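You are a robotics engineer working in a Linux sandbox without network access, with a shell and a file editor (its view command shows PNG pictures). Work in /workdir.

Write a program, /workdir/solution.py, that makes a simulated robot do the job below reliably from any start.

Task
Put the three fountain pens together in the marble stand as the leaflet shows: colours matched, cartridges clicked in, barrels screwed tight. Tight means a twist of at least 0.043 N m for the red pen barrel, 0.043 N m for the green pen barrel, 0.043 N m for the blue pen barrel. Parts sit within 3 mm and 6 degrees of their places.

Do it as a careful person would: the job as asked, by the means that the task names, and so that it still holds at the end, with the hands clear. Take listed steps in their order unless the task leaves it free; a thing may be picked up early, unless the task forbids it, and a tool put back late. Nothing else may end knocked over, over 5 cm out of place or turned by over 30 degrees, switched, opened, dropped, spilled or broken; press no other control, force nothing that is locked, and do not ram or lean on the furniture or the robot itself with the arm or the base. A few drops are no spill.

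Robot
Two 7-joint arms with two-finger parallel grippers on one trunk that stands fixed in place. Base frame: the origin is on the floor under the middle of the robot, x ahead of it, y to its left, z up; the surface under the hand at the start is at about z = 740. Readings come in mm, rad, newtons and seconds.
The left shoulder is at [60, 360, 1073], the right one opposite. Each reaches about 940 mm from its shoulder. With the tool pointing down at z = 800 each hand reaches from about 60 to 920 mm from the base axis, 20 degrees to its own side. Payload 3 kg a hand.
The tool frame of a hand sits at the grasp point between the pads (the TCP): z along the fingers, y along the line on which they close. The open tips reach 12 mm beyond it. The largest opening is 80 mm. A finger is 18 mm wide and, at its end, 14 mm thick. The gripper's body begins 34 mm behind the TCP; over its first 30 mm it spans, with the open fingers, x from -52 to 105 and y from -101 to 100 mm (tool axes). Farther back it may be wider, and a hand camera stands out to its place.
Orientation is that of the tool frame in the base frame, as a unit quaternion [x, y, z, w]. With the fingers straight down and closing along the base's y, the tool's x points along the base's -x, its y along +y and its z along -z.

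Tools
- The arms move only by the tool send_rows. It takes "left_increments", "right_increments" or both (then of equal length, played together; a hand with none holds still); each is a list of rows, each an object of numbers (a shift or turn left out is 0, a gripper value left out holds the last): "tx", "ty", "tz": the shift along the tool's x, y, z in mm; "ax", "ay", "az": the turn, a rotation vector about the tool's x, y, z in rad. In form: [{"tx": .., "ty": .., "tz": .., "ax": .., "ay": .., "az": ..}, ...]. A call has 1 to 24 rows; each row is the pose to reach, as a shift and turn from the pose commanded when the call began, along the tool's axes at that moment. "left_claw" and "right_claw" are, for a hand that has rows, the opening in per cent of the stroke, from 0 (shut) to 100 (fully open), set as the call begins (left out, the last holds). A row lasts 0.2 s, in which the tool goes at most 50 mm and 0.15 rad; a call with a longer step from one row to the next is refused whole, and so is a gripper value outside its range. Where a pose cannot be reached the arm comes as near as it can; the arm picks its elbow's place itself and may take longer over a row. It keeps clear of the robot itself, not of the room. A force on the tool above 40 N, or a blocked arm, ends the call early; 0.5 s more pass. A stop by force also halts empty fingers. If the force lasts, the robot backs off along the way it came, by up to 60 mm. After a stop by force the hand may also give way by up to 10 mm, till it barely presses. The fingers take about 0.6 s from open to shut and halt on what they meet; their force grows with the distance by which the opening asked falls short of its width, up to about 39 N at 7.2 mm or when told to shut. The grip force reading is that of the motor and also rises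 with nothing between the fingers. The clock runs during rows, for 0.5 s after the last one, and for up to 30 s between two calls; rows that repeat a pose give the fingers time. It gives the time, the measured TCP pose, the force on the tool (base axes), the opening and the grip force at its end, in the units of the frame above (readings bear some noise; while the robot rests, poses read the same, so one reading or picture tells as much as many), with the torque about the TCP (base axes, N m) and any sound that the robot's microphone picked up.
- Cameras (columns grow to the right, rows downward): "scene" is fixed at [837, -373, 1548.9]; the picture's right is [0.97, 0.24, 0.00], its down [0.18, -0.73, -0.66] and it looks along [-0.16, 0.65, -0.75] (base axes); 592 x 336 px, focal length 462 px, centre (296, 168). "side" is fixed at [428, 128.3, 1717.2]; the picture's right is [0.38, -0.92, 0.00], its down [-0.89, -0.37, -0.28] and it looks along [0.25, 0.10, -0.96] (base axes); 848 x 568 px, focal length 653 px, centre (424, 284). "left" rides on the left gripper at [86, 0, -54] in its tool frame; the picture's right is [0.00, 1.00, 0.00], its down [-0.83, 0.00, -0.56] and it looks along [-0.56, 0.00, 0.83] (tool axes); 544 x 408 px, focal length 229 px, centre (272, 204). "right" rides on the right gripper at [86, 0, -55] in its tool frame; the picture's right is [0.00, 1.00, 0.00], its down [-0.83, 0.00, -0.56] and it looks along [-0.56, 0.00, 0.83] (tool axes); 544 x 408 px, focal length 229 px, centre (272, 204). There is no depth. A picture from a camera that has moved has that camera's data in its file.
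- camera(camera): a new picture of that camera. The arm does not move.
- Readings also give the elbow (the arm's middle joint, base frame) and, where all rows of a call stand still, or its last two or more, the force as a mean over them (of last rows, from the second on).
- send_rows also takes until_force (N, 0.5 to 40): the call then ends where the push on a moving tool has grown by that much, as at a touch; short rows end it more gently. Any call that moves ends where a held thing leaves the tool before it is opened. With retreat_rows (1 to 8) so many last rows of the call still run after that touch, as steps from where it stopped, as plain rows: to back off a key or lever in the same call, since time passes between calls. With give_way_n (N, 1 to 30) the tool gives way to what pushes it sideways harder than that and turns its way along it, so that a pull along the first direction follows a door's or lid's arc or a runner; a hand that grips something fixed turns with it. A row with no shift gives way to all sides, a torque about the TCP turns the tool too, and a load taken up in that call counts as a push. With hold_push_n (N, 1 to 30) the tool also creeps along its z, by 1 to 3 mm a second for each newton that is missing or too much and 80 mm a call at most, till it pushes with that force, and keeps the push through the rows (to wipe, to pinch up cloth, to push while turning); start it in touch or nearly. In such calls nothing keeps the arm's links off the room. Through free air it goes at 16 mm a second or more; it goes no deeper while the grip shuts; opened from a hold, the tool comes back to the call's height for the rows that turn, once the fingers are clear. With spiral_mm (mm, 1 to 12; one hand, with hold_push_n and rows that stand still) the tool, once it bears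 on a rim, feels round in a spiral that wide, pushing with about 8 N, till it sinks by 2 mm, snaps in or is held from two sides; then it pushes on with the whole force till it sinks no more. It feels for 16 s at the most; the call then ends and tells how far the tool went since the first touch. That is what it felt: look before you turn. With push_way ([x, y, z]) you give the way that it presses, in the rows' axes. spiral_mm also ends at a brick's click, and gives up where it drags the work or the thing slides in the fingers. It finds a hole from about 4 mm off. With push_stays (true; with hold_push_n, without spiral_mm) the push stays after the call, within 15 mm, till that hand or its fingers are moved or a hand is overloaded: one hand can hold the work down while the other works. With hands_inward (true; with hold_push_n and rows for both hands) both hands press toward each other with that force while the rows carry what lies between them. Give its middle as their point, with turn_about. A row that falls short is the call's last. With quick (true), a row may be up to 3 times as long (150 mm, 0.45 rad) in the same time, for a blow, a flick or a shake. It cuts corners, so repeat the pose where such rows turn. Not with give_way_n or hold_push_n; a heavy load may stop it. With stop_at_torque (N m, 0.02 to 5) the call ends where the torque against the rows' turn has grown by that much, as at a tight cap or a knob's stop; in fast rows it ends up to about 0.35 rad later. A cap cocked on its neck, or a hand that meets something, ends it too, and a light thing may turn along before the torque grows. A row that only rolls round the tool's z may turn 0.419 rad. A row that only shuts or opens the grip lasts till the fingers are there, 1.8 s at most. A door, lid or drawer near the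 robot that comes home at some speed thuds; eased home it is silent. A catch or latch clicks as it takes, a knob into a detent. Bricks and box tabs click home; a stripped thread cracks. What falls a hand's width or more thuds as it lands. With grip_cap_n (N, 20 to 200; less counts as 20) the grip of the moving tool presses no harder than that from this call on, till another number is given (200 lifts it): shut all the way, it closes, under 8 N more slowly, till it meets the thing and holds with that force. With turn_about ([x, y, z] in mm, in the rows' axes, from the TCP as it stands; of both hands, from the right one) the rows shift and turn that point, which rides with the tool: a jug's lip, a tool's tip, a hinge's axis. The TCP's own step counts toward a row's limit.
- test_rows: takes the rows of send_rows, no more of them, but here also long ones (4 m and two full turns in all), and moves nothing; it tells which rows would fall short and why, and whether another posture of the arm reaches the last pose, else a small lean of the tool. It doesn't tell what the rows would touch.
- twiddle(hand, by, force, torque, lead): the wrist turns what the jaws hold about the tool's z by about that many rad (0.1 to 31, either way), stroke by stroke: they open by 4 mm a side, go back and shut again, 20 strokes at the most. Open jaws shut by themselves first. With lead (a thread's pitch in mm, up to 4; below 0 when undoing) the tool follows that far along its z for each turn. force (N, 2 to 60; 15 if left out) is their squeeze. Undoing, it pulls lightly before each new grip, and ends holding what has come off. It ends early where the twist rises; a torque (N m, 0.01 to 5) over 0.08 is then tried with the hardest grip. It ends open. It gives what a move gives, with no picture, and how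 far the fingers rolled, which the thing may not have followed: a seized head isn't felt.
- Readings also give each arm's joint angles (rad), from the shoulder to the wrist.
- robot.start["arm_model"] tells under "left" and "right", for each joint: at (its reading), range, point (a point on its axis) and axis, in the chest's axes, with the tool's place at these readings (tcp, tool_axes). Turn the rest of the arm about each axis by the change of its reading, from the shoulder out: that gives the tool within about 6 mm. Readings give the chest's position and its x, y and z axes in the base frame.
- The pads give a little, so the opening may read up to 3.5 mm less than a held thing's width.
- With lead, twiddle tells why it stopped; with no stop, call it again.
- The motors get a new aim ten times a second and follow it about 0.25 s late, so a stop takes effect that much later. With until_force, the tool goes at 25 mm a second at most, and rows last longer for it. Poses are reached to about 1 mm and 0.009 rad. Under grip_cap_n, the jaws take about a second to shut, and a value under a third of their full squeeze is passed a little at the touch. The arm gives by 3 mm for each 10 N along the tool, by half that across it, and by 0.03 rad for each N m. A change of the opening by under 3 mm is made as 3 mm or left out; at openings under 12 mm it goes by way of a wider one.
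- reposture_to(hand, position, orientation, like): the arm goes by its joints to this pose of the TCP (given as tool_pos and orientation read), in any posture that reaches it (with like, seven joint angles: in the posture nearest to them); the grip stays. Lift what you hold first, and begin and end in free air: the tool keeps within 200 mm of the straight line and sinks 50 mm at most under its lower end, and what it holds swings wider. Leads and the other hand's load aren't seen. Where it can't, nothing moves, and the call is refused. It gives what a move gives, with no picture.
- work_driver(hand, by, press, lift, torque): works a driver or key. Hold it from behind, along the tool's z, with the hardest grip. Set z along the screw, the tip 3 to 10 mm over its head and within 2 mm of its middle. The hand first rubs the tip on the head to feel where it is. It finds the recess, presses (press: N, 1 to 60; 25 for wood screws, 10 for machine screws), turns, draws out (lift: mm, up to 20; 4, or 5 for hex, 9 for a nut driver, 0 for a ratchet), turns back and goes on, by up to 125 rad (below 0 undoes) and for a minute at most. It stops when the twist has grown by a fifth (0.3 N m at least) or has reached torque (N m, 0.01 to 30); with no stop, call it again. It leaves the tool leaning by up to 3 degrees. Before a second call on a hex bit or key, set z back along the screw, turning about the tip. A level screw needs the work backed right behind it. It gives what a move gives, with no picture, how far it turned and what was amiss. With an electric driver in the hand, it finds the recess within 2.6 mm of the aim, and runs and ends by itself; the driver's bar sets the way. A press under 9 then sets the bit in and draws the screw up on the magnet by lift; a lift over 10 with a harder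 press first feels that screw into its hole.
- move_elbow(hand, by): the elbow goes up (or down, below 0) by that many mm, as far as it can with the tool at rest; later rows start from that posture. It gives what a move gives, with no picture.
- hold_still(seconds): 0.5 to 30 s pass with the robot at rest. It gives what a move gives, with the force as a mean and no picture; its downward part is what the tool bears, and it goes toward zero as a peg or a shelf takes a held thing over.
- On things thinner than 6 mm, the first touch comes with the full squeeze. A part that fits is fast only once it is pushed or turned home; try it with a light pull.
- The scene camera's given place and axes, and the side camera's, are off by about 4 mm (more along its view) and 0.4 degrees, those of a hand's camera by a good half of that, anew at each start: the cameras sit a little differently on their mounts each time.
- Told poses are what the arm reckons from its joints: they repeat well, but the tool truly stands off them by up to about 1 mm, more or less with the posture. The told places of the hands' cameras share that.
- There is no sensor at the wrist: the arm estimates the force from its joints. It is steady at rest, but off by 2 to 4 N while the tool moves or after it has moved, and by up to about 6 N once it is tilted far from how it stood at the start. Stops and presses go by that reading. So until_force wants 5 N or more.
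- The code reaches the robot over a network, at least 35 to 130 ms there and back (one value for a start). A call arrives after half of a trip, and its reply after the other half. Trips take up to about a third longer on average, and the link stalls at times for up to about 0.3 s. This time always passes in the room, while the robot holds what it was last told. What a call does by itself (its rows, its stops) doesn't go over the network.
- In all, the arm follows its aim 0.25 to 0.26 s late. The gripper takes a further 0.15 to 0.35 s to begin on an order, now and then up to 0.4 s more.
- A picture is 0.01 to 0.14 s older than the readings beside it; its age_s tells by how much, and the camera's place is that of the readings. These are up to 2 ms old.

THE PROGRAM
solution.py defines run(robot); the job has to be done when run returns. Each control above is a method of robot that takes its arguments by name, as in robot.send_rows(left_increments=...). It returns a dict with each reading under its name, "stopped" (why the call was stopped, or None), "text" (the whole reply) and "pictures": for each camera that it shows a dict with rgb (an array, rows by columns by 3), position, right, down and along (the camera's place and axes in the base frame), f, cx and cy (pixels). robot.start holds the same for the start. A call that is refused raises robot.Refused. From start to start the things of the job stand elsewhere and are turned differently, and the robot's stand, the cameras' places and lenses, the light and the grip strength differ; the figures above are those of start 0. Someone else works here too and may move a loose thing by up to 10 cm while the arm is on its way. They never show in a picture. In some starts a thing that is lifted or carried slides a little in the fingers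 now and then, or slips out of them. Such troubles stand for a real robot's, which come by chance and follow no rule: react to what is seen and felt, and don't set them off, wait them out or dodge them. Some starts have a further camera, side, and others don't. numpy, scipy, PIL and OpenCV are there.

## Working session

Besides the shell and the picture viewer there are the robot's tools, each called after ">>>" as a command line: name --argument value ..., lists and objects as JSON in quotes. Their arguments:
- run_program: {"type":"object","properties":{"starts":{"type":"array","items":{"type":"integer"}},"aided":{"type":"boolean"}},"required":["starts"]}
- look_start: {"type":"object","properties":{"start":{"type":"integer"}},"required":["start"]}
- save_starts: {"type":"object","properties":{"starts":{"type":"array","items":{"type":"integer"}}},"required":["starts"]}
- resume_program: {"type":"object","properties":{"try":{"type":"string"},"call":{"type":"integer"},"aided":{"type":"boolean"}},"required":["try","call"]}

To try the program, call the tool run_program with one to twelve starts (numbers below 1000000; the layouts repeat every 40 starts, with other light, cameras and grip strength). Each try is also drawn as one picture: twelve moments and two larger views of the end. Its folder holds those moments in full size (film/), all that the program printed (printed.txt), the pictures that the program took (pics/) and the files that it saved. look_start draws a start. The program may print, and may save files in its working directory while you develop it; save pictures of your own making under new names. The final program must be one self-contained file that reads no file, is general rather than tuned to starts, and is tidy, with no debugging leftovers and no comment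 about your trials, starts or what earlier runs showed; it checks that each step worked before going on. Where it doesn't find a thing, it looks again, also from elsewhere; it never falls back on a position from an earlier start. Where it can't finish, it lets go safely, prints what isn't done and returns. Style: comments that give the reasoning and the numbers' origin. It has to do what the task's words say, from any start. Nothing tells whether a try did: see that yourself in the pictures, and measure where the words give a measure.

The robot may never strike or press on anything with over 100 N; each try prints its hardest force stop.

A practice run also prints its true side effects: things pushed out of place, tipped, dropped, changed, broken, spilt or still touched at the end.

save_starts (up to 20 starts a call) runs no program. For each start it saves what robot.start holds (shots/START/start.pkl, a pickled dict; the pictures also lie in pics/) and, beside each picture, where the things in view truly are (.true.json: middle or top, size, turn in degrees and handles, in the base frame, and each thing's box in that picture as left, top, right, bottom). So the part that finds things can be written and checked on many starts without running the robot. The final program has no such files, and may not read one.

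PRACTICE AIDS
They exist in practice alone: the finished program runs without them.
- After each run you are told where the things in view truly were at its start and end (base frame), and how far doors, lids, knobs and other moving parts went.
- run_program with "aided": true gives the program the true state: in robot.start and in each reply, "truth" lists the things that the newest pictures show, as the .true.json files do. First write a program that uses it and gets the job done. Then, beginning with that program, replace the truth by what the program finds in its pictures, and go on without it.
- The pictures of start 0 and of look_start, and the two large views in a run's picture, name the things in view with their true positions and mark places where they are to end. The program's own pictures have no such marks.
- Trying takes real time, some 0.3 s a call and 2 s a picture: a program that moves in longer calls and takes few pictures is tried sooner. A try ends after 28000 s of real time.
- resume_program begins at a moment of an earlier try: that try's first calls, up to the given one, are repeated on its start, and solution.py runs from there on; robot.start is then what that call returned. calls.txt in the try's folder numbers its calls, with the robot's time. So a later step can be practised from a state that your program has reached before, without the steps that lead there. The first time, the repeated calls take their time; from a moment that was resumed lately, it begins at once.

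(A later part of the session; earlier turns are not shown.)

```bash
cd /workdir; cat src/e_scene.py
```

```text
# ---------------------------------------------------------------------------------------------
# Where things are

def leeway(thing, views):
    """A thing at rest may be anywhere on its support, but its height and tilt are known. Those
    of a fallen part are measured, which takes more than one view."""
    if thing.kind == 'stand':
        return np.array([9, 9, 1.0, 0.002, 0.002, 0.1])
    if thing.pivot:                 # in a pen, which has some play in its socket
        return np.array([0.5, 0.5, 1.5, 0.04, 0.04, FIXED])
    if thing.stands:
        return np.array([9, 9, 0.4, 0.01, 0.01, FIXED])
    if thing.fallen and len(views) > 1:
        return np.array([5, 9, 9, 0.2, 0.1, FIXED])
    return np.array([0.7, 9, 9, 0.2, 0.01, FIXED])


def confirm(thing, views):
    """The thing fitted to the views, or None if they don't show it about there. Its outline is
    never all in sight, but a wrong match covers less than half of it or is no match in colour."""
    seen = fit(thing, leeway(thing, views), views)
    outlined = agreement(seen, views) > 0.45
    colour = likeness(seen, seen.place[None], views)[0]
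    if thing.kind == 'stand':       # one of its rings may be out of sight
        return seen if outlined else None
    # In a pen, little of the colour may show; but then its place is known, so that little will do.
    return seen if colour > (0.25 if outlined else 0.6 if thing.pivot else np.inf) else None


def find(poses, views, middle, span):
    """The things in one of these poses that the views show within span of middle, best first."""
    found = [confirm(guess, views) for guess in search(poses, views, middle, span)]
    return sorted(filter(None, found), key=lambda thing: -agreement(thing, views))


def find_held(part, view):
    """A part in the fingers, fitted to their camera's view, and whether it has slid or swung in
    them. One picture hardly tells a slight tilt about the pads from a shift, so a tilt is
    believed only from 4 degrees on, and a slide from 3.5."""
    reaches = (12.0, 7.0, 4.0, 2.0, 2.0)
    in_place = fit(part, np.array([1.0, 0.3, 1.5, 0.005, 0.015, FIXED]), [view], reaches)
    slides, guesses = np.arange(-15, 16, 3), []
    for tilt in np.arange(-60, 61, 5) * DEGREE:
        swung = part.moved(np.array([0, 0, 0, 0, tilt, 0]))
        scores = likeness(swung, swung.at(slides[:, None]), [view]) - np.abs(slides) / 250 - abs(tilt) / 5
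        guesses.append((scores.max(), swung.shifted(slides[scores.argmax()] * swung.axis)))
    guesses = [part] + [guess for _, guess in sorted(guesses, key=lambda item: -item[0])[:4]]
    moved = max((fit(guess, np.array([1.0, 0.3, 6.0, 0.005, 0.15, FIXED]), [view], reaches) for guess in guesses),
                key=lambda seen: agreement(seen, [view]))
    far = norm(moved.axis - part.axis) > 4 * DEGREE or norm(moved.at(part.pivot) - part.at(part.pivot)) > 3.5
    if far and agreement(moved, [view]) > agreement(in_place, [view]):
        return moved, True
    return in_place, False


def stand_poses():
    return [Thing('stand', None, RING_HEIGHT * UP, turn(a * DEGREE * UP)) for a in range(0, 360, 4)]


def part_poses(name, has_fallen):
    spins = np.arange(0, 360, 10) * DEGREE
    poses = [laid_out(*name, spin) for spin in (spins if name[0] == 'section' else [0.0])]
    if has_fallen:                  # onto the table, or onto the marble, tray or rack
        poses += [fallen(*name, support, spin) for support in (TABLE, TABLE + 10, RACK_HEIGHT) for spin in spins]
    return poses


class Scene:
    """What is known of the stand and the parts. A part's name is (kind, colour)."""

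    def __init__(self):
        self.stand = None
        self.loose = {}             # name: Thing
        self.places = {}            # name: where it was laid out
        self.homes = {}             # name: balls for the piece of tray or rack at that place
        self.handled = set()        # the parts that have been touched, so they may have fallen
        self.seated = set()         # those that sit in their pens
        self.fast = set()           # those of them that need no more pushing or turning
        self.decoys = []            # (name, place) where a closer look showed no such part

    def seat(self, name):
        return seated(self.stand, *name)

    def things(self):
        return [self.stand, *self.loose.values(), *map(self.seat, self.seated)] if self.stand else []

    def done(self, name):
        return name in self.seated and name in self.fast

    def note(self, part):
        self.fast.discard(part.name)
        self.loose[part.name] = part
        if not part.fallen:
            # The arm's readings may be 1 mm off in height, which the stand's picture has shown.
            part.place[2] = LAID_OUT[part.kind] + self.stand.place[2] - RING_HEIGHT
            top = RACK_HEIGHT if part.stands else TABLE + 10
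            patch = [(x, y, top, 0) for x in range(-25, 26, 10) for y in range(-25, 26, 10)]
            peg = [(0, 0, top + z, 4) for z in range(0, 45, 6) if part.kind == 'barrel']
            self.places[part.name] = part.place
            self.homes[part.name] = np.array(patch + peg) + [*level(part.place), 0]

    def disprove(self, part):
        self.decoys.append((part.name, part.place))
        for notes in (self.loose,) if part.fallen else (self.loose, self.places, self.homes):
            notes.pop(part.name, None)

    def balls(self, part):
        """Everything that a hand at this part has to keep clear of: not the part and what holds it."""
        balls = np.vstack([t.balls() for t in self.things() if t.name != part.name]
                          + [home for name, home in self.homes.items()
                             if part.stands or part.fallen or name[0] != 'section'])
        return balls[np.hypot(*(balls[:, :2] - part.place[:2]).T) > 6 * part.stands]

    def spots(self):
        return np.vstack([self.stand.balls()[:, :3], *self.places.values(), *(t.place for t in self.things())])

    def floor(self):
        """The height above which a hand may travel: 20 over the barrels or the tallest pen."""
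        tops = [SEATED[kind] + HALF_LENGTH[kind] for kind, _ in self.seated]
        return max(tops + [LAID_OUT['barrel'] + HALF_LENGTH['barrel']]) + 20

    def adopt(self, names, views, middle):
        """Looks for these parts. Barrels come first, since a stretch of one can pass for a
        smaller part of its colour."""
        for name in sorted(names, key=lambda name: -KINDS.index(name[0])):
            if name in self.handled and confirm(self.seat(name), views):
                self.loose.pop(name, None)
                self.seated.add(name)
                continue
            taken = [self.seat(name)] + [t for t in self.things() if t.colour == name[1] and t.name != name]
            found = [part for part in find(part_poses(name, name in self.handled), views, middle, 560)
                     if all(norm(level(part.place - other.place)) > 15 for other in taken)]
            found.sort(key=lambda part: sum(n == name and norm(part.place - p) < 20 for n, p in self.decoys))
            if found:
                self.note(found[0])


# ---------------------------------------------------------------------------------------------
# Choosing how to hold things

OPENING = 26.0                      # 5 mm of room on each side of the thickest part
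SPINS = np.arange(0, 360, 15) * DEGREE
# A hand that leans outward reaches farther: its wrist lies 200 mm behind the TCP.
PITCHES = np.array([0, 12, 24, 36, 48, -12, -24, -36, -48]) * DEGREE
SIDEWAYS = 90 * DEGREE
STROKE_STEP = 7.5 * DEGREE
# Places for a grip from the side. The section's middle one is its thick step, between the tray's
# ribs; the low ones leave 3 mm between two hands' fingers, which are 18 wide.
MIDDLE_GRIP = {'section': 10.0, 'cartridge': 0.0, 'barrel': 5.0}
LOW_GRIP = {'section': -11.0, 'cartridge': -21.0, 'barrel': -25.0}


def top_grip(kind, pitch):
    """Where the pads go for a grip over the upper end: on a cartridge high enough for the hand's
    body to pass over the pens, on a barrel below its taper, on a section as low as the socket's
    rim allows (2.5 above it, which is 5 above the section's middle)."""
    if kind == 'section':
        return 7.5 + (TIP - PAD) * np.cos(pitch) + 9 * abs(np.sin(pitch))
    return {'cartridge': 24.0, 'barrel': 25.0}[kind]


def lean_cost(pitch):
    return abs(pitch) / (16 * DEGREE) + 0.5 * (pitch < 0)


def rate(scene, arm, part, poses, rise=None):
    """What each of these tool poses at the part costs; infinite if the arm can't get there, or
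    straight up from there by rise (by default, till the part is above the floor)."""
    rise = scene.floor() - part.balls()[:, 2].min() + RADIUS[part.kind] if rise is None else rise
    costs = arm.postures(poses + [pose.shifted(rise * UP) for pose in poses])[1].reshape(2, -1).max(0)
    balls, hand = scene.balls(part), corners(hand_boxes(OPENING))
    for i in np.flatnonzero(np.isfinite(costs)):
        points = poses[i].carry(hand)
        gap = min(clearance(poses[i], OPENING, balls), points[4:, :, 2].min() - TABLE - 10)
        costs[i] += max(12 - gap, 0) / 2 if gap > 2 else np.inf
    return costs


def best_seat(scene, arm, name, hold):
    """(cost, tool pose) of the best way to set a part that is held like this into its pen."""
    seat = scene.seat(name)
    poses = [upright(seat.place, spin) @ hold.inverse() for spin in SPINS]
    costs = rate(scene, arm, seat, poses)
    return costs.min(), poses[costs.argmin()]


def pitch_costs(scene, arm, name):
    return {pitch: best_seat(scene, arm, name, grasp(top_grip(name[0], pitch), pitch).inverse())[0]
            + lean_cost(pitch) for pitch in PITCHES}


def pick_options(part):
    """(cost, pitch, grasp) of the ways to take a part from above."""
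    if part.stands:
        return [(0.0, pitch, grasp(top_grip(part.kind, pitch), pitch, spin))
                for pitch in PITCHES for spin in SPINS]
    options = []
    for way, lean, roll in itertools.product((1, -1), range(-48, 49, 6), range(-15, 16, 5)):
        pitch, spin = way * (SIDEWAYS + lean * DEGREE), (90 + 90 * way + roll) * DEGREE
        along = MIDDLE_GRIP[part.kind]
        # The fingers' lowest corner stays 1 over the table, or 2 under a part that lies in the tray.
        room = min(part.place[2] - TABLE - 1, RADIUS[part.kind] + 2)
        pose = part @ grasp(along, pitch, spin)
        short = part.place[2] - room - pose.carry(corners(hand_boxes(OPENING)[:4]))[..., 2].min()
        depth = PAD + max(short, 0) / abs(pose.axis[2])
        if depth < TIP - 1.5:
            cost = abs(lean) / 10 + abs(roll) / 6 + 2 * (way < 0) + (depth - PAD) / 4
            options.append((cost, pitch, grasp(along, pitch, spin, depth)))
    return options


def plan_fetch(scene, arms, part):
    """Who picks the part, and with which grasp. The first arm is preferred."""
    options = pick_options(part)
    seats = {arm: pitch_costs(scene, arm, part.name) for arm in arms}
    plans = []
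    for picker in arms:
        costs = rate(scene, picker, part, [part @ way for _, _, way in options])
        for (cost, pitch, way), reach, setter in (
                (o, c, s) for o, c in zip(options, costs) for s in arms):
            if picker is setter and part.stands:
                cost += seats[setter][pitch]
            else:
                # Each change of hands is worth a long detour to avoid. A hand that leans toward
                # the nib leaves only the upper end to the other one, which takes two more.
                changes = 3 if picker is not setter else 2 if abs(pitch) < 105 * DEGREE else 4
                cost += min(seats[setter].values()) + 10 * (changes - 1)
            plans.append((cost + reach + 5 * (setter is not arms[0]), picker, way))
    cost, picker, way = min(plans, key=lambda plan: plan[0])
    if np.isinf(cost):
        raise Trouble(f'no hand can bring the {part} to its socket')
    return picker, way


def plan_regrip(scene, arms, part):
    """The arm and the grasp for taking hold of a part that stands in its pen."""
    ways = [(lean_cost(pitch), way) for _, pitch, way in pick_options(part)]
    plans = [(lean + cost + 5 * (arm is not arms[0]), arm, way) for arm in arms
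             for (lean, way), cost in zip(ways, rate(scene, arm, part, [part @ way for _, way in ways]))]
    cost, arm, way = min(plans, key=lambda plan: plan[0])
    if np.isinf(cost):
        raise Trouble(f'no hand can reach the {part}')
    return arm, way


def within_reach(scene, arms, colour):
    """Whether a hand can set the pen's parts in, with some reach to spare for turning them."""
    return all(min(min(pitch_costs(scene, arm, (kind, colour)).values()) for arm in arms) < 3
               for kind in KINDS if (kind, colour) not in scene.fast)


def can_drag(scene):
    """A cartridge is in the way of a hand that would take hold of its socket."""
    return any(('cartridge', colour) not in scene.seated for colour in COLOURS)


def plan_drag(scene, arm):
    """The socket to pull the stand by, the grasp on it, and a shift of 40 toward the shoulder
    that keeps the stand clear of the other things. The nearest socket pulls it straight."""
    sockets = [Thing('section', colour, level(scene.seat(('section', colour)).place) + (RIM_HEIGHT - 31) * UP, np.eye(3))
               for colour in COLOURS if ('cartridge', colour) not in scene.seated]
    socket = min(sockets, key=lambda socket: norm(socket.place - arm.shoulder))
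    others = np.vstack([*scene.homes.values(), *(part.balls() for part in scene.loose.values())])

    def hindrance(angle):
        moved = scene.stand.balls()[:, None, :2] - 40 * (turn(angle * UP) @ arm.outward(socket.place))[:2]
        return max(25 - np.linalg.norm(moved - others[:, :2], axis=2).min(), 0) + 5 * abs(angle)

    shift = -40 * turn(min(np.arange(-45, 46, 15) * DEGREE, key=hindrance) * UP) @ arm.outward(socket.place)
    return socket, plan_regrip(scene, [arm], socket)[1], shift


def plan_stroke(scene, arms, colour):
    """The arm and the grasps, in the barrel's axes, of one clockwise stroke about the pen. It is
    as long as reach and room allow, and as one call has rows for."""
    barrel, plans = scene.seat(('barrel', colour)), []
    for arm, pitch in itertools.product(arms, PITCHES):
        ring = [grasp(top_grip('barrel', pitch) - 1, pitch, -a) for a in np.arange(48) * STROKE_STEP]
        costs = np.tile(rate(scene, arm, barrel, [barrel @ way for way in ring], rise=40), 2)
        for first, count in itertools.product(range(48), range(5, 22, 2)):
            cost = costs[first:first + count].mean() + lean_cost(pitch) + 60 / count
            plans.append((cost + 5 * (arm is not arms[0]), arm, (2 * ring)[first:first + count]))
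    cost, arm, stroke = min(plans, key=lambda plan: plan[0])
    if np.isinf(cost):
        raise Trouble(f'no hand can turn the {barrel}')
    return arm, stroke


def drawn_back(pose, distance=60.0):
    return pose.shifted(-distance * pose.axis)


def facing_grasp(hold, along, pitch):
    """A grasp, in the held part's axes, that comes from the side away from the holding hand."""
    holder_pitch = hold.inverse().axis[0]
    return grasp(along, pitch, np.pi * ((holder_pitch > -0.01) == (pitch >= 0)))


def next_grasp(giver, grips):
    """The grasp for the first of the grips (along, pitch) that leaves 2 mm between the two hands."""
    grid = np.array(list(itertools.product(np.linspace(0, 1, 7), repeat=3)))
    points = np.vstack([low + grid * (high - low) for low, high in hand_boxes(giver.opening)])
    balls = np.column_stack([points, np.zeros(len(points))])
    for grip in grips:
        way = facing_grasp(giver.hold, *grip)
        if clearance(giver.hold @ way, OPENING, balls) > 2:
            return way
    raise Trouble(f'there is no room for a second hand on the {giver.hold}')


def plan_meeting(scene, giver, taker, way):
    """The giver's pose for a hand-over: the part upright over the kit, so that nothing can fall
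    off the table, and each hand on its own side. Where the giver is already will do best."""
    height = scene.floor() + 140    # a camera hangs 115 below a hand that points sideways
    flipped = giver.hold.inverse().axis[0] <= -0.01
    kit, poses, costs = Hull(scene.spots()), [], []
    for x, y, yaw in itertools.product(range(440, 881, 40), range(-480, 481, 40), (0, -20, 20, -40, 40)):
        off = kit.excess(np.array([x, y, 0]))
        if off < 60:
            spin = (yaw - 90 * giver.side + 180 * flipped) * DEGREE
            pose = giver.above(upright([x, y, height], spin) @ giver.hold.inverse(), scene.floor())
            stays = norm(pose.place - giver.aim.place) < 15 and norm(pose.axes - giver.aim.axes) < 0.2
            poses.append(giver.aim if stays else pose)
            costs.append(max(off + 40, 0) / 15 + abs(yaw) / 20 - 8 * stays)
    takes = [pose @ giver.hold @ way for pose in poses]
    over = [pose @ giver.hold @ facing_grasp(giver.hold, 30.0, 0.0) for pose in poses]
    costs = np.array(costs) + np.minimum(giver.postures(over)[1], 5)
    for arm, places in ((giver, poses), (taker, takes)):
        costs += np.maximum(arm.postures(places)[1], arm.postures([drawn_back(p) for p in places])[1])
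    if np.isinf(costs.min()):
        raise Trouble('the hands cannot meet')
    return poses[costs.argmin()]
```

```bash
cd /workdir; cat src/f_job.py
```

```text
# ---------------------------------------------------------------------------------------------
# The job

# Views as (yaw, set back toward the shoulder, height over the floor). The wide ones take in the
# whole kit. The near ones roll the hand a long way, which tells its camera's error from the place
# of what it sees.
WIDE_VIEWS = ((0, 170, 170), (55, 120, 130), (-55, 120, 130))
NEAR_VIEWS = ((-70, 30, 25), (0, 30, 10), (70, 30, 25))
CLICK_PUSH = (12, 22, 30, 34)       # push fits take 30 N at most, and the reading may be 4 N off
# The section is loose in its socket. Pressed on the rim with 15 N or more, it is held by friction
# with a twist of about 0.08 N m: enough for the barrel's stop, and well above the 0.043 asked for.
SCREW_PUSH = 19
# Beside its seat a part can snag 16, 5 and 9 above it; resting nearer than this, it is in.
SEAT_TOLERANCE = {'section': 9.0, 'cartridge': 4.0, 'barrel': 6.0}
# Where to try next after a snag, toward the hand's camera and across. A cartridge's neck finds its
# hole from 1.5 off, and it is along the line of sight that the camera errs.
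NUDGES = np.array([(0, 0, 0), (2, 0, 0), (-2, 0, 0), (4, 0, 0), (-4, 0, 0), (0, 2, 0), (0, -2, 0)])
PATIENCE, SETBACK = 70, 6           # steps that are spent on one part; a setback counts as six
PARTS = list(itertools.product(KINDS, COLOURS))


class Job:
    def __init__(self, robot):
        self.robot = robot
        self.steps = collections.Counter()      # part's name: steps spent on it
        self.arms = [Arm(robot, 'left'), Arm(robot, 'right')]     # the one at work comes first
        self.scene = Scene()
        self.mishap = None          # where the last setback was
        self.setbacks = 0           # how many steps in a row have failed
        self.unscrewed = {}         # barrel's name: its height before it was first turned
        # The robot's own shoulders are 120 thick, and its hands start in free air.
        self.free = [p for arm in self.arms for p in (arm.shoulder + 60 * arm.side * Y, arm.pose.place)]
        self.mark_room()

    def mark_room(self, *places):
        for arm in self.arms:
            arm.room = Hull(self.free + list(places))

    def other(self, arm):
        return self.arms[arm is self.arms[0]]

    def holder(self):
        return next((arm for arm in self.arms if arm.hold), None)

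    def park(self, arm):
        """Draws the hand back toward its shoulder, as far out to its side as the room allows."""
        homes = [upright([450 - 50 * i, (300 - 70 * i) * arm.side, TABLE + 340]) @ grasp(0, 0) for i in range(3)]
        if all(norm(arm.pose.place - home.place) > 10 for home in homes):
            arm.travel(homes[np.argmin(arm.postures(homes)[1] + [0, 1, 2])], self.scene.floor())

    def employ(self, arm):
        self.park(self.other(arm))
        self.arms = [arm, self.other(arm)]

    def prepare(self, arm):
        """Makes the arm ready for fine work."""
        self.employ(arm)
        if not arm.calibrated:
            self.calibrate(arm)

    # Looking

    def look_at(self, arm, place, yaw, back, rise):
        outward, floor = arm.outward(place), self.scene.floor()
        radius = min((place - arm.shoulder) @ outward - back, 730)      # an easy reach
        spot = upright(level(arm.shoulder) + radius * outward, bearing(outward) + yaw * DEGREE)
        spot = arm.above(spot @ grasp(0, 0), floor + rise)
        spots = [spot.shifted(30 * i * unit(level(arm.room.middle - spot.place))) for i in range(12)]
        arm.travel(spots[np.argmin(arm.postures(spots)[1] + np.arange(12))], floor)
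        return arm.look()

    def look_around(self, place):
        # A hand that holds a part looks for itself, so that the part stays over the table. Else
        # the left one gets a head start, as the kit is laid out to the stand's left.
        self.employ(self.holder() or min(self.arms, key=lambda arm: norm(place - arm.shoulder) - 50 * arm.side))
        return [self.look_at(self.arms[0], place, *view) for view in WIDE_VIEWS]

    def places_round(self, place, distance):
        outward = unit(level(place))
        return [place] + [place + distance * turn(a * DEGREE * UP) @ outward for a in (-90, 90, 180, 0)]

    def guess_stand(self):
        """Where to begin looking. A drawing on the leaflet may pass for the stand in one of the
        start's pictures, but not at the same place in several."""
        found = []
        for picture in self.robot.start['pictures'].values():
            found += find(stand_poses(), [View(picture, camera_pose(picture), np.zeros(6))], 750 * X, 650)[:1]
        if not found:               # then between the hands, at an easy reach
            return 700 * unit(level(self.arms[0].pose.place + self.arms[1].pose.place))
        best = max(found, key=lambda a: sum(norm(a.place - b.place) < 30 for b in found))
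        self.mark_room(best.place)
        return best.place

    def find_stand(self, guess):
        for place in self.places_round(guess, 250):
            views = self.look_around(place)
            for self.scene.stand in find(stand_poses(), views, place, 400)[:1]:
                self.mark_room(*self.scene.spots())
                return views
        raise Trouble('the stand is nowhere to be seen')

    def calibrate(self, arm):
        """Fits the camera's mount to near views of the stand, and returns the views."""
        stand = self.scene.stand
        views = [self.look_at(arm, stand.place, *view) for view in NEAR_VIEWS]
        if agreement(fit(stand, leeway(stand, views), views, pads=arm.pads), views) < 0.45:
            arm.pads.guess_mount()
            raise Trouble('the stand is not where it was')
        arm.calibrated = True
        return views

    def survey(self):
        """Finds the stand and the loose parts afresh."""
        scene = self.scene
        views = self.find_stand(scene.stand.place if scene.stand else self.guess_stand())
        if not self.arms[0].calibrated:
            views += self.calibrate(self.arms[0])
        scene.stand = confirm(scene.stand, views) or scene.stand
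        held = [arm.hold.name for arm in self.arms if arm.hold]
        scene.adopt([name for name in PARTS if name not in scene.seated and name not in held], views, scene.stand.place)
        self.mark_room(*scene.spots())

    def seek(self, name):
        """Looks for a missing part from other places."""
        scene = self.scene
        middle = self.mishap if self.mishap is not None else Hull(scene.spots()).middle
        for place in self.places_round(middle, 220):
            scene.adopt([name], self.look_around(place), place)
            if name in scene.loose or name in scene.seated:
                return self.mark_room(*scene.spots())
        raise Trouble(f'the {name[1]} {name[0]} is nowhere to be seen')

    def check_stand(self, view):
        """Follows the stand's small shifts. The pens may hide two of its three rings."""
        seen = fit(self.scene.stand, leeway(self.scene.stand, [view]), [view])
        if agreement(seen, [view]) < 0.25:
            raise Trouble('the stand is not where it was')
        self.scene.stand = seen

    def take_up(self, arm, part):
        """Notes the part as held. The pads centre it between them, and it may tilt about them."""
        hold = arm.pose.inverse() @ part
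        axis = unit(hold.axis * [1, 0, 1])
        arm.hold = hold.put(hold.place * [1, 0, 1], frame(axis, np.cross(Y, axis)))
        arm.hold.sunk, arm.hold.pivot, arm.clicked = 0.0, arm.hold.local(PAD * UP)[2], False
        self.scene.loose.pop(part.name, None)

    def check_hold(self, arm, view):
        """Returns the held part in tool axes, as the view shows it."""
        seen, has_slid = find_held(arm.pose @ arm.hold, view)
        if agreement(seen, [view]) < 0.3:
            self.put_down(arm)
            raise Trouble(f'the {seen} did not show in the {arm}')
        if has_slid:
            self.take_up(arm, seen)
        return arm.pose.inverse() @ seen

    # Handling

    def approach(self, arm, part, way, relook):
        """Brings the open hand to its grasp on the part. relook takes a view and returns the part
        as it is now; it is asked from the floor's height and again from just above the part."""
        floor = self.scene.floor()
        self.prepare(arm)
        arm.grip(OPENING)
        goal = part @ way
        arm.travel(arm.above(drawn_back(goal), floor), floor)
        part = relook(arm.look())
        top = (part.balls()[:, 2] + part.balls()[:, 3]).max()
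        if arm.feel(*[(arm.above(part @ way, height), ROW_SHIFT) for height in (floor, top + 8)]) > 4:
            raise Trouble(f'something is in the way of the {arm} above the {part}')
        part = relook(arm.look())
        if arm.feel((arm.above(part @ way, top + 6), 10), (part @ way, 10)) > 3:
            raise Trouble(f'something is in the way of the {arm} at the {part}')
        return part

    def approach_pen(self, arm, part, way):
        """The same for something that stands in the stand."""
        inside = self.scene.stand.inverse() @ part

        def relook(view):
            self.check_stand(view)
            return part.put((self.scene.stand @ inside).place, part.axes)

        return self.approach(arm, part, way, relook)

    def shut_on(self, arm, part):
        arm.grip(0)
        if not EMPTY < arm.opening < 2 * RADIUS[part.kind] + 3:
            width = arm.opening
            arm.grip(OPENING)
            raise Trouble(f'the {arm} shut to {width} mm, not on the {part}')

    def rise(self, arm, step=ROW_SHIFT):
        arm.move(arm.above(arm.aim, self.scene.floor()), step)

    def pull_stand(self):
        """Draws the stand nearer by one of its sockets."""
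        arm = min(self.arms, key=lambda arm: norm(self.scene.stand.place - arm.shoulder))
        socket, way, shift = plan_drag(self.scene, arm)
        self.shut_on(arm, self.approach_pen(arm, socket, way))
        arm.move(arm.aim.shifted(shift), step=4)
        arm.grip(OPENING)
        self.rise(arm)
        self.survey()

    def pick(self, name):
        scene, views = self.scene, []

        def relook(view):
            known = scene.loose[name]
            seen = confirm(known, [view])
            if not seen:
                scene.disprove(known)
                raise Trouble(f'the {known} is not where it was')
            views.append(view)
            if norm(seen.place - known.place) < 6:      # it hasn't moved, so both views count
                seen = confirm(seen, views) or seen
            scene.note(seen)
            return seen

        arm, way = plan_fetch(scene, self.arms, scene.loose[name])
        part = self.approach(arm, scene.loose[name], way, relook)
        scene.handled.add(name)
        self.shut_on(arm, part)
        self.take_up(arm, part)
        self.rise(arm, step=20)

    def hand_over(self, giver, grips):
        """The other hand takes the part by the first of the grips that has room."""
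        taker, floor = self.other(giver), self.scene.floor()
        way = next_grasp(giver, grips)
        meeting = plan_meeting(self.scene, giver, taker, way)
        if meeting is not giver.aim:
            self.park(taker)
            giver.travel(meeting, floor)
        part = giver.pose @ giver.hold
        goal = part @ way
        start = drawn_back(goal)
        taker.grip(OPENING)
        if norm(taker.pose.place - part.place) < 150:   # its fingers must go round the part
            taker.move(taker.aim.shifted(max(start.place[2] - taker.aim.place[2], 0) * UP))
            taker.travel(start, floor, back=0.0)
        else:
            taker.travel(start, floor)
        try:
            if taker.feel((goal, 10)) > 3:
                raise Trouble(f'the hands met before the {taker} was at the {part}')
            self.shut_on(taker, part)
        except Trouble:
            taker.move(start)
            raise
        self.take_up(taker, part)
        giver.hold = None
        giver.grip(OPENING)
        giver.move(drawn_back(giver.aim))

    def carry_on(self, holder):
        """Sets the held part in if it is held right for that, or else lets it change hands. A
        section lies flat and is picked up where the fingers that set it in have to go, so it
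        goes to the other hand and back."""
        scene, hold = self.scene, holder.hold
        kind, pitch = hold.kind, np.arccos(np.clip(-hold.axis[2], -1, 1))
        if pitch < 55 * DEGREE and abs(hold.pivot - top_grip(kind, pitch)) < 6:
            cost, goal = best_seat(scene, holder, hold.name, hold)
            if np.isfinite(cost):
                return self.insert(holder, goal)
        choices = [(cost + 5 * (arm is not self.arms[0]), arm, pitch) for arm in self.arms
                   for pitch, cost in pitch_costs(scene, arm, hold.name).items()]
        cost, setter, pitch = min(choices, key=lambda choice: choice[0])
        if np.isinf(cost):
            raise Trouble(f'no hand can reach the socket for the {hold}')
        top = [(top_grip(kind, pitch) + more, pitch) for more in (0, 2)]
        end = [(HALF_LENGTH[kind] + more, 0.0) for more in (-1, 1)]
        middle = [(MIDDLE_GRIP[kind] + more, SIDEWAYS) for more in (0, 2, 4)]
        low = [(LOW_GRIP[kind] - more, SIDEWAYS) for more in (0, 2, 4)]
        self.hand_over(holder, low + middle + end if holder is setter else top + end + middle + low)

    def mouth(self, name, view):
        """The middle of the opening or tip that the part has to go into or over."""
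        kind, colour = name
        if kind == 'section':
            return self.scene.seat(name).at(RIM_HEIGHT - SEATED[kind])
        below = self.scene.seat((KINDS[KINDS.index(kind) - 1], colour))
        seen = confirm(below, [view]) or below
        tip = seen.at(HALF_LENGTH[below.kind])
        return level(tip) + below.at(HALF_LENGTH[below.kind])[2] * UP

    def insert(self, arm, goal):
        """Lowers the held part till it rests in its pen, clicks a cartridge home and lets go."""
        scene, name, floor = self.scene, arm.hold.name, self.scene.floor()
        half = HALF_LENGTH[name[0]]
        self.prepare(arm)
        planned, spin = arm.hold, bearing((goal @ arm.hold).axes[:, 0])

        def tool_at(foot):
            return upright(foot + half * UP, spin) @ hold.inverse()

        def short():
            return (arm.pose @ hold).at(-half)[2] - foot[2]

        arm.travel(arm.above(goal, floor), floor)
        for near in (False, True):
            view = arm.look()
            hold = self.check_hold(arm, view)
            if arm.hold is not planned:     # it has slid, so the next step plans anew
                return
            self.check_stand(view)
            mouth = self.mouth(name, view)
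            if not near:
                start = tool_at(mouth + 8 * UP)
                if arm.feel((arm.above(start, floor), ROW_SHIFT), (start, ROW_SHIFT)) > 4:
                    raise Trouble(f'something is in the way of the {hold}')
        foot = scene.seat(name).at(-half)
        entry = min(mouth[2] - foot[2] - 4, 24.0)
        for nudge in upright(np.zeros(3), bearing(arm.aim.axes[:, 0])).carry(NUDGES):
            # A stop takes 0.25 s to act, so it goes at 10 mm a second or less where a touch is likely.
            legs = ((mouth + 4 * UP, 4), (mouth - 3 * UP, 2), (foot + entry * UP, 5), (foot - 7 * UP, 2))
            arm.feel(*[(tool_at(place + nudge), step) for place, step in legs])
            if not arm.stopped:
                raise Trouble(f'the {hold} found nothing to rest on')
            # Only a barrel is worth feeling round with. Under a cartridge, the pen just tilts along.
            if name[0] == 'barrel' and short() > 3:
                arm.push([arm.aim] * 2, TOUCH, spiral_mm=3)
            if short() < SEAT_TOLERANCE[name[0]]:
                break
            arm.move(arm.aim.shifted((mouth[2] + 4 - foot[2] - short()) * UP), step=10)
        else:
            raise Trouble(f'the {hold} does not go in')
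        arm.hold = None
        scene.seated.add(name)
        if name[0] == 'cartridge':
            self.click(arm, name)
        self.let_go(arm, name)

    def click(self, arm, name):
        """Pushes the cartridge in the fingers down, harder each time, till the click is heard."""
        spot, force = arm.pose.place, 0
        for harder in CLICK_PUSH:
            if not arm.clicked:
                # The arm sags outward under load, so each push steers the hand back over the spot.
                force = harder
                arm.push([arm.aim.shifted(level(spot - arm.pose.place))] * 7, force)
        arm.ease(force)
        if arm.clicked:
            self.scene.fast.add(name)

    def let_go(self, arm, name):
        """Opens, rises and makes sure that the part has stayed in its pen."""
        scene = self.scene
        arm.grip(OPENING)
        self.rise(arm)
        view = arm.look()
        self.check_stand(view)
        if not confirm(scene.seat(name), [view]):
            scene.seated.remove(name)
            raise Trouble(f'the {name[1]} {name[0]} is not in its pen')
        if name[0] == 'cartridge' and name not in scene.fast:
            raise Trouble(f'the {name[1]} cartridge has not clicked')

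    def press(self, name):
        """Takes hold of a cartridge that stands in its section, and clicks it home."""
        cartridge = self.scene.seat(name)
        arm, way = plan_regrip(self.scene, self.arms, cartridge)
        self.shut_on(arm, self.approach_pen(arm, cartridge, way))
        arm.clicked = False
        self.click(arm, name)
        self.let_go(arm, name)

    def barrel_height(self, name, view):
        """Good to 0.25 between views from one place, as a pen that is let go stands upright."""
        halfway = self.scene.seat(name).shifted(-THREAD_TURNS * THREAD_PITCH / 2 * UP)
        return fit(halfway, np.array([0.3, 0.3, 6.0, 0.005, 0.005, FIXED]), [view]).place[2]

    def screw(self, name):
        """Turns the barrel down in strokes, and on by more than a turn. The push keeps the section
        from turning along till the barrel is at its stop; after that both slip in the socket, so
        nothing can strip."""
        scene = self.scene
        arm, stroke = plan_stroke(scene, self.arms, name[1])
        barrel = self.approach_pen(arm, scene.seat(name), stroke[0])
        poses = [barrel @ way for way in stroke]
        upright_hand = abs(stroke[0].axis[2]) > 0.999       # then a row may turn twice as far
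        (joints,), _ = arm.postures(poses[:1])
        sag, turned = np.zeros(3), 0.0
        before = self.unscrewed.setdefault(name, self.barrel_height(name, arm.look()))
        while turned < (THREAD_TURNS + 1.3) * 2 * np.pi:
            self.shut_on(arm, barrel)
            rows = [pose.shifted(-sag) for pose in poses[:1] * 3 + poses[::1 + upright_hand]]
            went = arm.push(rows, SCREW_PUSH)
            reached = int(np.argmin([norm(pose.axes - arm.pose.axes) for pose in poses]))
            sag += 0.7 * level(arm.pose.place - poses[reached].place)   # under load, outward
            arm.ease(SCREW_PUSH)
            arm.grip(OPENING)
            if not went or reached < 3:
                raise Trouble(f'the {arm} could not turn the {barrel}')
            turned += reached * STROKE_STEP
            if not upright_hand:
                arm.follow(poses[reached::-1])
            arm.reposture(poses[0], joints)     # by its joints, as rolling the hand drifts the elbow
        sunk = before - self.barrel_height(name, arm.look())
        self.let_go(arm, name)
        if sunk < (THREAD_TURNS - 1) * THREAD_PITCH:
            raise Trouble(f'the {barrel} has gone down its thread by only {sunk:.1f} mm')
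        scene.fast.add(name)

    def put_down(self, arm):
        """Lowers the held part onto the clearest spot among the kit, and lets go."""
        scene, floor = self.scene, self.scene.floor()
        self.employ(arm)
        kit, balls = Hull(scene.spots()), scene.balls(arm.pose @ arm.hold)
        steps = range(-200, 201, 25)
        spots = [kit.middle + [x, y, TABLE] for x in steps for y in steps if kit.excess(kit.middle + [x, y, 0]) < 20]
        axes = arm.aim.axes
        poses = [Pose(spot, axes).shifted((TABLE - arm.lowest(Pose(spot, axes))) * UP) for spot in spots]
        gaps = [min(clearance(pose, OPENING, balls), np.hypot(*(balls - [*pose.place, 0])[:, :2].T).min()) for pose in poses]
        goal = poses[np.argmin(arm.postures(poses)[1] - gaps)]
        arm.travel(arm.above(goal, floor), floor)
        arm.feel((goal.shifted(10 * UP), 10), (goal.shifted(-5 * UP), 2))
        arm.hold = None
        arm.grip(OPENING)
        self.rise(arm)

    # Keeping at it

    def next_part(self):
        """The first part, in the leaflet's order, that is neither done nor given up. The far pen
        comes first: a hand that leans out to it passes low over the nearer ones."""
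        scene = self.scene
        colours = sorted(COLOURS, key=lambda c: -norm(scene.seat(('section', c)).place - self.arms[0].shoulder))
        for (step, kind), colour in itertools.product(enumerate(KINDS), colours):
            ready = all(scene.done((earlier, colour)) for earlier in KINDS[:step])
            if ready and not scene.done((kind, colour)) and self.steps[kind, colour] < PATIENCE:
                return kind, colour
        return None

    def advance(self, name):
        """Takes the next step with this part, whatever state it is in."""
        scene, holder = self.scene, self.holder()
        if holder and (self.steps[name] > PATIENCE or self.setbacks >= 3):
            self.put_down(holder)   # for good, or to take it up afresh
        elif holder:
            self.carry_on(holder)
        elif name in scene.seated and name[0] == 'section':
            scene.fast.add(name)
        elif name not in scene.loose and name not in scene.seated:
            self.seek(name)
        elif not within_reach(scene, self.arms, name[1]) and can_drag(scene):
            self.pull_stand()
        elif name in scene.loose:
            self.pick(name)
        elif name[0] == 'cartridge':
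            self.press(name)
        else:
            self.screw(name)

    def withdraw(self, *moves):
        """Brings both hands into free air, and makes these moves with each, as far as it can."""
        for arm in self.arms:
            try:
                arm.grip(0 if arm.hold else OPENING)
                for move in (self.rise, *moves):
                    move(arm)
            except Trouble as trouble:
                print(trouble)

    def work(self):
        """Takes one step after another. After a setback it looks at everything afresh, since a
        thing may have fallen or been moved."""
        name, sure = None, False
        while self.steps[name] < PATIENCE + 3 * SETBACK:    # the last ones are for letting go
            try:
                if not sure:
                    self.survey()
                    sure = True
                name = self.holder().hold.name if self.holder() else self.next_part()
                if name is None:
                    break
                self.steps[name] += 1
                self.advance(name)
                self.setbacks = 0
            except Trouble as trouble:
                print(trouble)
                self.steps[name] += SETBACK
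                self.setbacks += 1
                self.mishap, sure = self.arms[0].pose.place, False
                self.withdraw()
        self.withdraw(self.park)


def run(robot):
    job = Job(robot)
    job.work()
    missing = [f'{colour} {kind}' for kind, colour in PARTS if not job.scene.done((kind, colour))]
    print('not done: ' + ', '.join(missing) if missing else 'all three pens are put together')
```

```bash
cd /workdir; for f in tail.py lg.sh hset.py hs2.py vv.py fault.py c1.py common.py ed.py; do echo "=== $f"; cat dev/$f; done
```

```text
=== tail.py


# ======================= development logging =======================
import pickle as _pk, time as _tm, traceback as _tb, builtins as _bi
_L = open('log.txt', 'w'); _S = dict(n=0, t=0.0, job=None, truth={}, calls=0)
np.set_printoptions(suppress=True, precision=1, linewidth=200)
def _log(*a):
    _bi.print('%6.1f #%d' % (_S['t'], _S['calls']), *a, file=_L, flush=True)
def print(*a):
    _log('PRINT', *a); _bi.print('%.0f' % _S['t'], *[str(x)[:150] for x in a])
def _fmt(x):
    if isinstance(x, Thing): return f'{x}@{x.place}/{(x.axis*100).round()}'
    if isinstance(x, Pose): return f'{x.place} z{(x.axis*100).round()} x{(x.axes[:,0]*100).round()}'
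    if isinstance(x, (list, tuple)): return '[' + ', '.join(_fmt(y) for y in x[:4]) + (']' if len(x) < 5 else f'..{len(x)}]')
    if isinstance(x, float): return '%.2f' % x
    if isinstance(x, View): return 'v%d' % getattr(x, 'n', 0)
    return str(x)[:60] if not callable(x) else 'fn'
_call = Arm.call
def _c(self, control, goal, **k):
    _S['calls'] += 1
    _call(self, control, goal, **k)
    r = _S['last']; _S['t'] = r['time']
    ex = [l for l in r['text'].split('\n') if not l.startswith(('left_', 'right_', 'chest', 'time', 'left joints', 'right joints'))]
    o = {a: (len(b) if 'incr' in a else b) for a, b in k.items() if a not in ('position', 'like', 'orientation', 'hand', 'push_way')}
    _log('     ', self.hand[0], control[:4], list(o.values()), _fmt(self.pose), 'F', self.force, 'Mz', r[self.hand + '_moment'][2], 'w', self.opening, 'elb', r[self.hand + '_elbow'][1], 'q4 %.2f' % self.joints[3], *[e[:140] for e in ex])
Arm.call = _c
_follow = Arm.follow
def _f(self, poses, **o):
    r = _follow(self, poses, **o)
    if r and 'hold_push_n' not in o and 'left_claw' not in o and 'right_claw' not in o:
        _E.write('f %s %s %s\n' % (self.hand, ' '.join('%.2f' % v for v in self.pose.place - poses[-1].place), _S['calls'])); _E.flush()
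    return r
Arm.follow = _f; _E = open('errs.txt', 'w')
_rep = Arm.reposture
def _rp(self, goal, joints):
    _rep(self, goal, joints); _E.write('r %s %s %s\n' % (self.hand, ' '.join('%.2f' % v for v in self.pose.place - goal.place), _S['calls']))
Arm.reposture = _rp
_read = Arm.read
def _r(self, reply):
    _S['last'] = reply; _read(self, reply)
Arm.read = _r
_NAMES = {'section': 'nib section', 'cartridge': 'ink cartridge', 'barrel': 'pen barrel'}
def _true(t):
    return _S['truth'].get('marble pen stand' if t.kind == 'stand' else f'{t.colour} {_NAMES[t.kind]}')
def _err(t):
    x = _true(t)
    return '' if not x else f"ERR {t.place - x['centre']} true {x['centre']} tilt {x['tilt']} yaw {x['yaw']}"
def _look(self):
    _S['calls'] += 1
    r = self.robot.camera(camera=self.hand); p = r['pictures'][self.hand]
    _S['truth'] = {x['name']: x for x in r.get('truth') or []}
    bl = self.pose.carry(corners(hand_boxes(self.opening)[:5]))
    v = View(p, self.pose @ self.camera, self.mount, bl); _S['n'] += 1; v.n = _S['n']
    q = dict(p); ok, q['rgb'] = cv2.imencode('.png', np.asarray(p['rgb'], np.uint8))
    sc = _S['job'].scene
    def d(t): return t and dict(t.__dict__)
    _pk.dump(dict(pic=q, cam=d(self.camera), truth=_S['truth'], mount=self.mount.copy(), blinds=bl, pose=d(self.pose), hold=d(self.hold), opening=self.opening,
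                  things=[d(t) for t in sc.things()], hand=self.hand, call=_S['calls']), open('v%03d.pkl' % v.n, 'wb'))
    _log('   look', self.hand, 'v%d' % v.n)
    return v
Arm.look = _look
def _wrap(owner, name, after=None, quiet=False):
    f = getattr(owner, name) if owner else globals()[name]
    def g(*a, **k):
        if not quiet: _log(name, *[_fmt(x) for x in a[1:]])
        t0 = _tm.process_time(); r = f(*a, **k)
        if after: after(r, a)
        elif not owner: _log('  ->', name, _fmt(r), '%.1fs' % (_tm.process_time() - t0))
        return r
    if owner: setattr(owner, name, g)
    else: globals()[name] = g
for _n in 'survey pick hand_over insert click let_go screw press seek pull_stand put_down'.split(): _wrap(Job, _n)
for _n in 'plan_fetch plan_stroke plan_meeting plan_drag plan_regrip'.split(): _wrap(None, _n, quiet=True)
_wrap(Job, 'calibrate', lambda r, a: _log('  mount', a[1].mount[:3], a[1].mount[3:] / DEGREE * 10))
_wrap(Scene, 'adopt', lambda r, a: [_log('  have', _fmt(t), _err(t)) for t in a[0].things()], quiet=True)
_wrap(Job, 'barrel_height', lambda r, a: _log('  height', a[1], '%.2f' % r, 'sunk %.2f' % (a[0].unscrewed.get(a[1], r) - r)), quiet=True)
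_wrap(Job, 'mouth', lambda r, a: _log('  mouth', r, 'off', r - a[0].scene.seat(a[1]).place), quiet=True)
_wrap(Job, 'take_up', lambda r, a: _log('  took', _fmt(a[1].hold)), quiet=True)
_wrap(Job, 'check_hold', lambda r, a: _log('  hold', _fmt(r), 'agree %.2f' % agreement(a[1].pose @ r, [a[2]]), _err(a[1].pose @ r)), quiet=True)
_confirm = confirm
def confirm(thing, views):
    r = _confirm(thing, views)
    if len(views) == 1 and hasattr(views[0], 'n'):
        s = r or fit(thing, leeway(thing, views), views)
        _log('  confirm', 'OK' if r else 'NO', _fmt(s), 'moved', s.place - thing.place, 'a %.2f l %.2f' % (agreement(s, views), likeness(s, s.place[None], views)[0]), _err(s))
    return r
_init = Job.__init__
def _i(self, robot):
    _S['job'] = self; _init(self, robot)
Job.__init__ = _i
_run = run
def run(robot):
    t0 = _tm.time()
    try:
        _run(robot)
    except Exception:
        _log(_tb.format_exc()); _bi.print(_tb.format_exc()[-600:])
    _bi.print('end t=%.0f calls=%d pics=%d real=%.0f cpu=%.0f' % (_S['t'], _S['calls'], _S['n'], _tm.time() - t0, _tm.process_time()))
=== lg.sh
# usage: lg.sh run t0 t1 [width]
awk -v a=$2 -v b=$3 '$1>=a && $1<=b' /workdir/runs/$1/log.txt | grep -v '#[0-9]*       [lr] ' | grep -v ' have \(stand\|[a-z]* barrel@.*80[45]\|[a-z]* cartridge@.*77[45]\)' | cut -c1-${4:-150} | sed 's/  */ /g'
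=== hset.py
from vv import *
import re,os
def held_views(pattern='../runs/03[34]*'):
    for run in sorted(glob.glob(pattern)):
        run=os.path.basename(run)
        L=open(f'/workdir/runs/{run}/log.txt').read()
        seen=set()
        for m in re.finditer(r' pick \[(\w+), (\w+)\]((?:(?! pick ).)*)',L,re.S):
            if (m[1],m[2]) in seen: continue
            seen.add((m[1],m[2])); b=m[3]
            if ' insert ' not in b: continue
            pre,post=b.split(' insert ',1)
            if 'PRINT' in pre or pre.count(' took ')!=(3 if m[1]=='section' else 1) and not run.startswith('033'): continue
            ns=re.findall(r'look \w+ v(\d+)',post)[:2]
            if re.search(r'v%s\n[^\n]* took'%ns[0],post): ns=ns[:1]
            for n in ns:
                v=ld(run,int(n)); v.run=run
                if v.hold: yield v
if __name__=='__main__':
    R={}
    for v in held_views():
        h=v.tool@v.hold; s=fit(h,np.array([1,.3,1.5,.005,.015,FIXED]),[v],(12.,7.,4.,2.,2.)); e=Edges(s,v,2.)
        R.setdefault(h.kind,[]).append([agreement(s,[v]),np.median(e.misses(s)),*((s.at(-HALF_LENGTH[h.kind])-h.at(-HALF_LENGTH[h.kind]))@frame(UP,v.tool.axes[:,0]))])
    for k,r in R.items(): print(k,len(r)); print(np.vstack([np.mean(r,0),np.std(r,0),np.min(r,0),np.max(r,0)]))
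=== hs2.py
from vv import *
import re,os
def measure(part,view):
    reaches=(12.,7.,4.,2.,2.)
    usual=fit(part,np.array([1.0,0.3,1.5,0.005,0.015,FIXED]),[view],reaches)
    guesses=[]
    for tilt in np.arange(-60,61,5)*DEGREE:
        t=part.moved(np.array([0,0,0,0,tilt,0])); places=t.place+np.arange(-15,16,3)[:,None]*t.axis
        sc=likeness(t,places,[view])-0.004*np.abs(np.arange(-15,16,3))-0.2*abs(tilt)
        guesses.append((sc.max(),t.put(places[sc.argmax()],t.axes)))
    guesses=[g for _,g in sorted(guesses,key=lambda g:-g[0])[:NG]]
    slid=[fit(g,np.array([1.0,0.3,6.0,0.005,0.15,FIXED]),[view],reaches) for g in [part]+guesses]
    best=max(slid,key=lambda t:agreement(t,[view]))
    a=agreement(best,[view]),agreement(usual,[view])
    far=norm(best.axis-part.axis)>4*DEGREE or norm(best.at(part.pivot)-part.at(part.pivot))>3.5
    return (best if far and a[0]>a[1] else usual),a
NG=4
R={}
rng=np.random.default_rng(0)
for run in sys.argv[1:]:
    run=os.path.basename(run)
    L=open(f'/workdir/runs/{run}/log.txt').read()
    for n in re.findall(r'look \w+ v(\d+)\n[^\n]*  hold ',L)[1::2]:
        v=ld(run,int(n)); h=v.tool@v.hold; F=frame(UP,v.tool.axes[:,0]); half=HALF_LENGTH[h.kind]
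        ref=fit(h,np.array([1,.3,1.5,.005,.015,FIXED]),[v],(12.,7.,4.,2.,2.))
        row=[]
        for s,t in ((0,0),(3,0),(6,0),(10,0),(-6,0),(0,.08),(0,-.08),(0,.25),(0,-.25),(5,.1),(0,.6),(0,-.6)):
            p=h.moved(np.array([0,0,s,0,t,0])); p.pivot=h.pivot
            m,a=measure(p,v); row.append([*((m.at(-half)-ref.at(-half))@F)[[0,2]],np.degrees(norm(m.axis-ref.axis))])
        R.setdefault(h.kind,[]).append(row)
for k,r in R.items(): r=np.abs(r); print(k,len(r)); print(np.hstack([np.median(r,0),np.percentile(r,90,axis=0),r.max(0)]))
=== vv.py
import sys,glob,pickle,time
exec(''.join(open('/workdir/src/'+f).read() for f in ('a_head.py','b_kit.py','c_vision.py','d_arm.py','e_scene.py')))
np.set_printoptions(suppress=True,precision=2,linewidth=200)
def mk(d):
    if not d: return None
    t=Thing.__new__(Thing) if 'kind' in d else Pose.__new__(Pose); t.__dict__.update(d); return t
NOM=Pose([85.65,0,-54.6],np.array([[0,1,0],[-.8269,0,-.5624],[-.5624,0,.8269]]).T)
def ld(run,n):
    f=f'/workdir/runs/{run}/v{n:03d}.pkl'
    d=pickle.load(open(f,'rb')); p=dict(d['pic']); p['rgb']=cv2.imdecode(p['rgb'],1)
    cam=d.get('cam'); told=mk(d['pose'])@(mk(cam) if cam else NOM); v=View(p,told,d['mount'].copy(),d['blinds']); v.orig=camera_pose(p); v.truth=d['truth']; v.tool=mk(d['pose']); v.hold=mk(d['hold']); v.things=[mk(t) for t in d['things']]; [t.__dict__.setdefault('fallen',False) for t in v.things]; v.opening=d['opening']; v.hand=d['hand']; v.n=n
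    return v
def draw(view,things,sc=3,crop=None,edges=True):
    im=cv2.resize(view.rgb[...,::-1].astype(np.uint8),None,fx=sc,fy=sc,interpolation=cv2.INTER_CUBIC)
    for t in things:
        e=Edges(t,view,2.0)
        eye=t.local(view.pose().place)
        for c,o,pr in t.shapes():
            for p in view.project(t.place+(outline(pr,eye-o,1.0)[0]+o)@t.axes.T):
                if abs(p).max()<2000: cv2.circle(im,tuple((p*sc).astype(int).tolist()),1,(255,255,0),-1)
        if edges:
          for p in e.found: cv2.circle(im,tuple((p*sc).astype(int).tolist()),1,(0,255,255),-1)
    if crop: im=im[crop[1]*sc:crop[3]*sc,crop[0]*sc:crop[2]*sc].copy()
    cv2.putText(im,'v%d'%view.n,(4,16),0,0.5,(0,255,255),1)
    return im
def grid(ims,cols,out='/workdir/dev/m.png'):
    h=max(i.shape[0] for i in ims); w=max(i.shape[1] for i in ims)
    ims=[cv2.copyMakeBorder(i,0,h-i.shape[0],0,w-i.shape[1],0) for i in ims]
    while len(ims)%cols: ims.append(np.zeros_like(ims[0]))
    cv2.imwrite(out,np.vstack([np.hstack(ims[i:i+cols]) for i in range(0,len(ims),cols)]))
def allthings(v): return v.things+([v.tool@v.hold] if v.hold else [])
if __name__=='__main__':
    run=sys.argv[1]; cols=int(sys.argv[2]); sc=int(sys.argv[3]); crop=list(map(int,sys.argv[4].split(',')))
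    V=[ld(run,int(n)) for n in sys.argv[5:]]
    grid([draw(v,allthings(v),sc,crop) for v in V],cols)
=== fault.py

# drop held parts on purpose, to practise the recovery
_cf = Arm.call; _F = dict(rng=None, done=set(), count={}, busy=False)
def _cfault(self, control, goal, **k):
    if _F['rng'] is None:
        _F['rng'] = np.random.default_rng(int(abs(self.robot.start['left_tool_pos'][0] * 1000 + self.robot.start['pictures']['left']['f'] * 1e4)))
        _F['plan'] = {(kind, COLOURS[_F['rng'].integers(3)]): int(_F['rng'].integers(1, 12 if kind == 'section' else 4)) for kind in KINDS}
        _log('FAULT plan', _F['plan'])
    if self.hold and not _S['job'].other(self).hold and self.hand + '_claw' not in k:
        n = self.hold.name; c = _F['count'][n] = _F['count'].get(n, -1) + 1
        if _F['plan'].get(n) == c:
            _log('FAULT drop', n, (self.pose @ self.hold).place); _bi.print('drop', n, (self.pose @ self.hold).place)
            row = {self.hand + '_increments': [dict(tx=0.0)]}
            self.robot.send_rows(**row, **{self.hand + '_claw': 30}); self.robot.send_rows(**row, **{self.hand + '_claw': 0}); _S['calls'] += 2
    _cf(self, control, goal, **k)
Arm.call = _cfault
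=== c1.py
from vv import *
from common import load
run=sys.argv[1]; S,T=load(int(run.split('start')[1])%40); nm=sys.argv[2]; P=np.array(T[nm]['centre'],float); ims=[];tn=[]
for n in sys.argv[3:]:
    v=ld(run,int(n)); c=v.project(P[None])[0].astype(int); print(n,c)
    if not(0<c[0]<544 and 0<c[1]<408): continue
    pad=lambda a:cv2.copyMakeBorder(a,60,60,60,60,0)[c[1]+20:c[1]+100,c[0]+20:c[0]+100]
    ims.append(cv2.resize(pad(v.rgb[...,::-1].astype(np.uint8)),None,fx=3.5,fy=3.5,interpolation=cv2.INTER_CUBIC))
    tn.append(cv2.resize(pad((np.dstack([v.tint[k] for k in ('blue','green','red')])*255).astype(np.uint8)),None,fx=3.5,fy=3.5,interpolation=cv2.INTER_NEAREST))
    print(v.rgb[c[1]-1:c[1]+2,c[0]-1:c[0]+2].mean((0,1)))
grid(ims+tn,len(ims))
=== common.py
import json,glob,pickle,numpy as np,cv2
def load(s):
    st=pickle.load(open(f'/workdir/shots/{s}/start.pkl','rb'))
    T={}
    for f in glob.glob(f'/workdir/shots/{s}/pics/*.true.json'):
        for t in json.load(open(f))['things']:
            T[t['name']]=t
    return st,T
=== ed.py
def sub(f,a,b):
    f='/workdir/'+f; s=open(f).read(); assert s.count(a)==1,(f,a[:80],s.count(a)); open(f,'w').write(s.replace(a,b))
def cut(f,a,b,new):
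    f='/workdir/'+f; s=open(f).read(); assert s.count(a)==1,(f,a,s.count(a)); i=s.index(a); j=s.index(b,i+1) if b else len(s); open(f,'w').write(s[:i]+new+s[j:])
```

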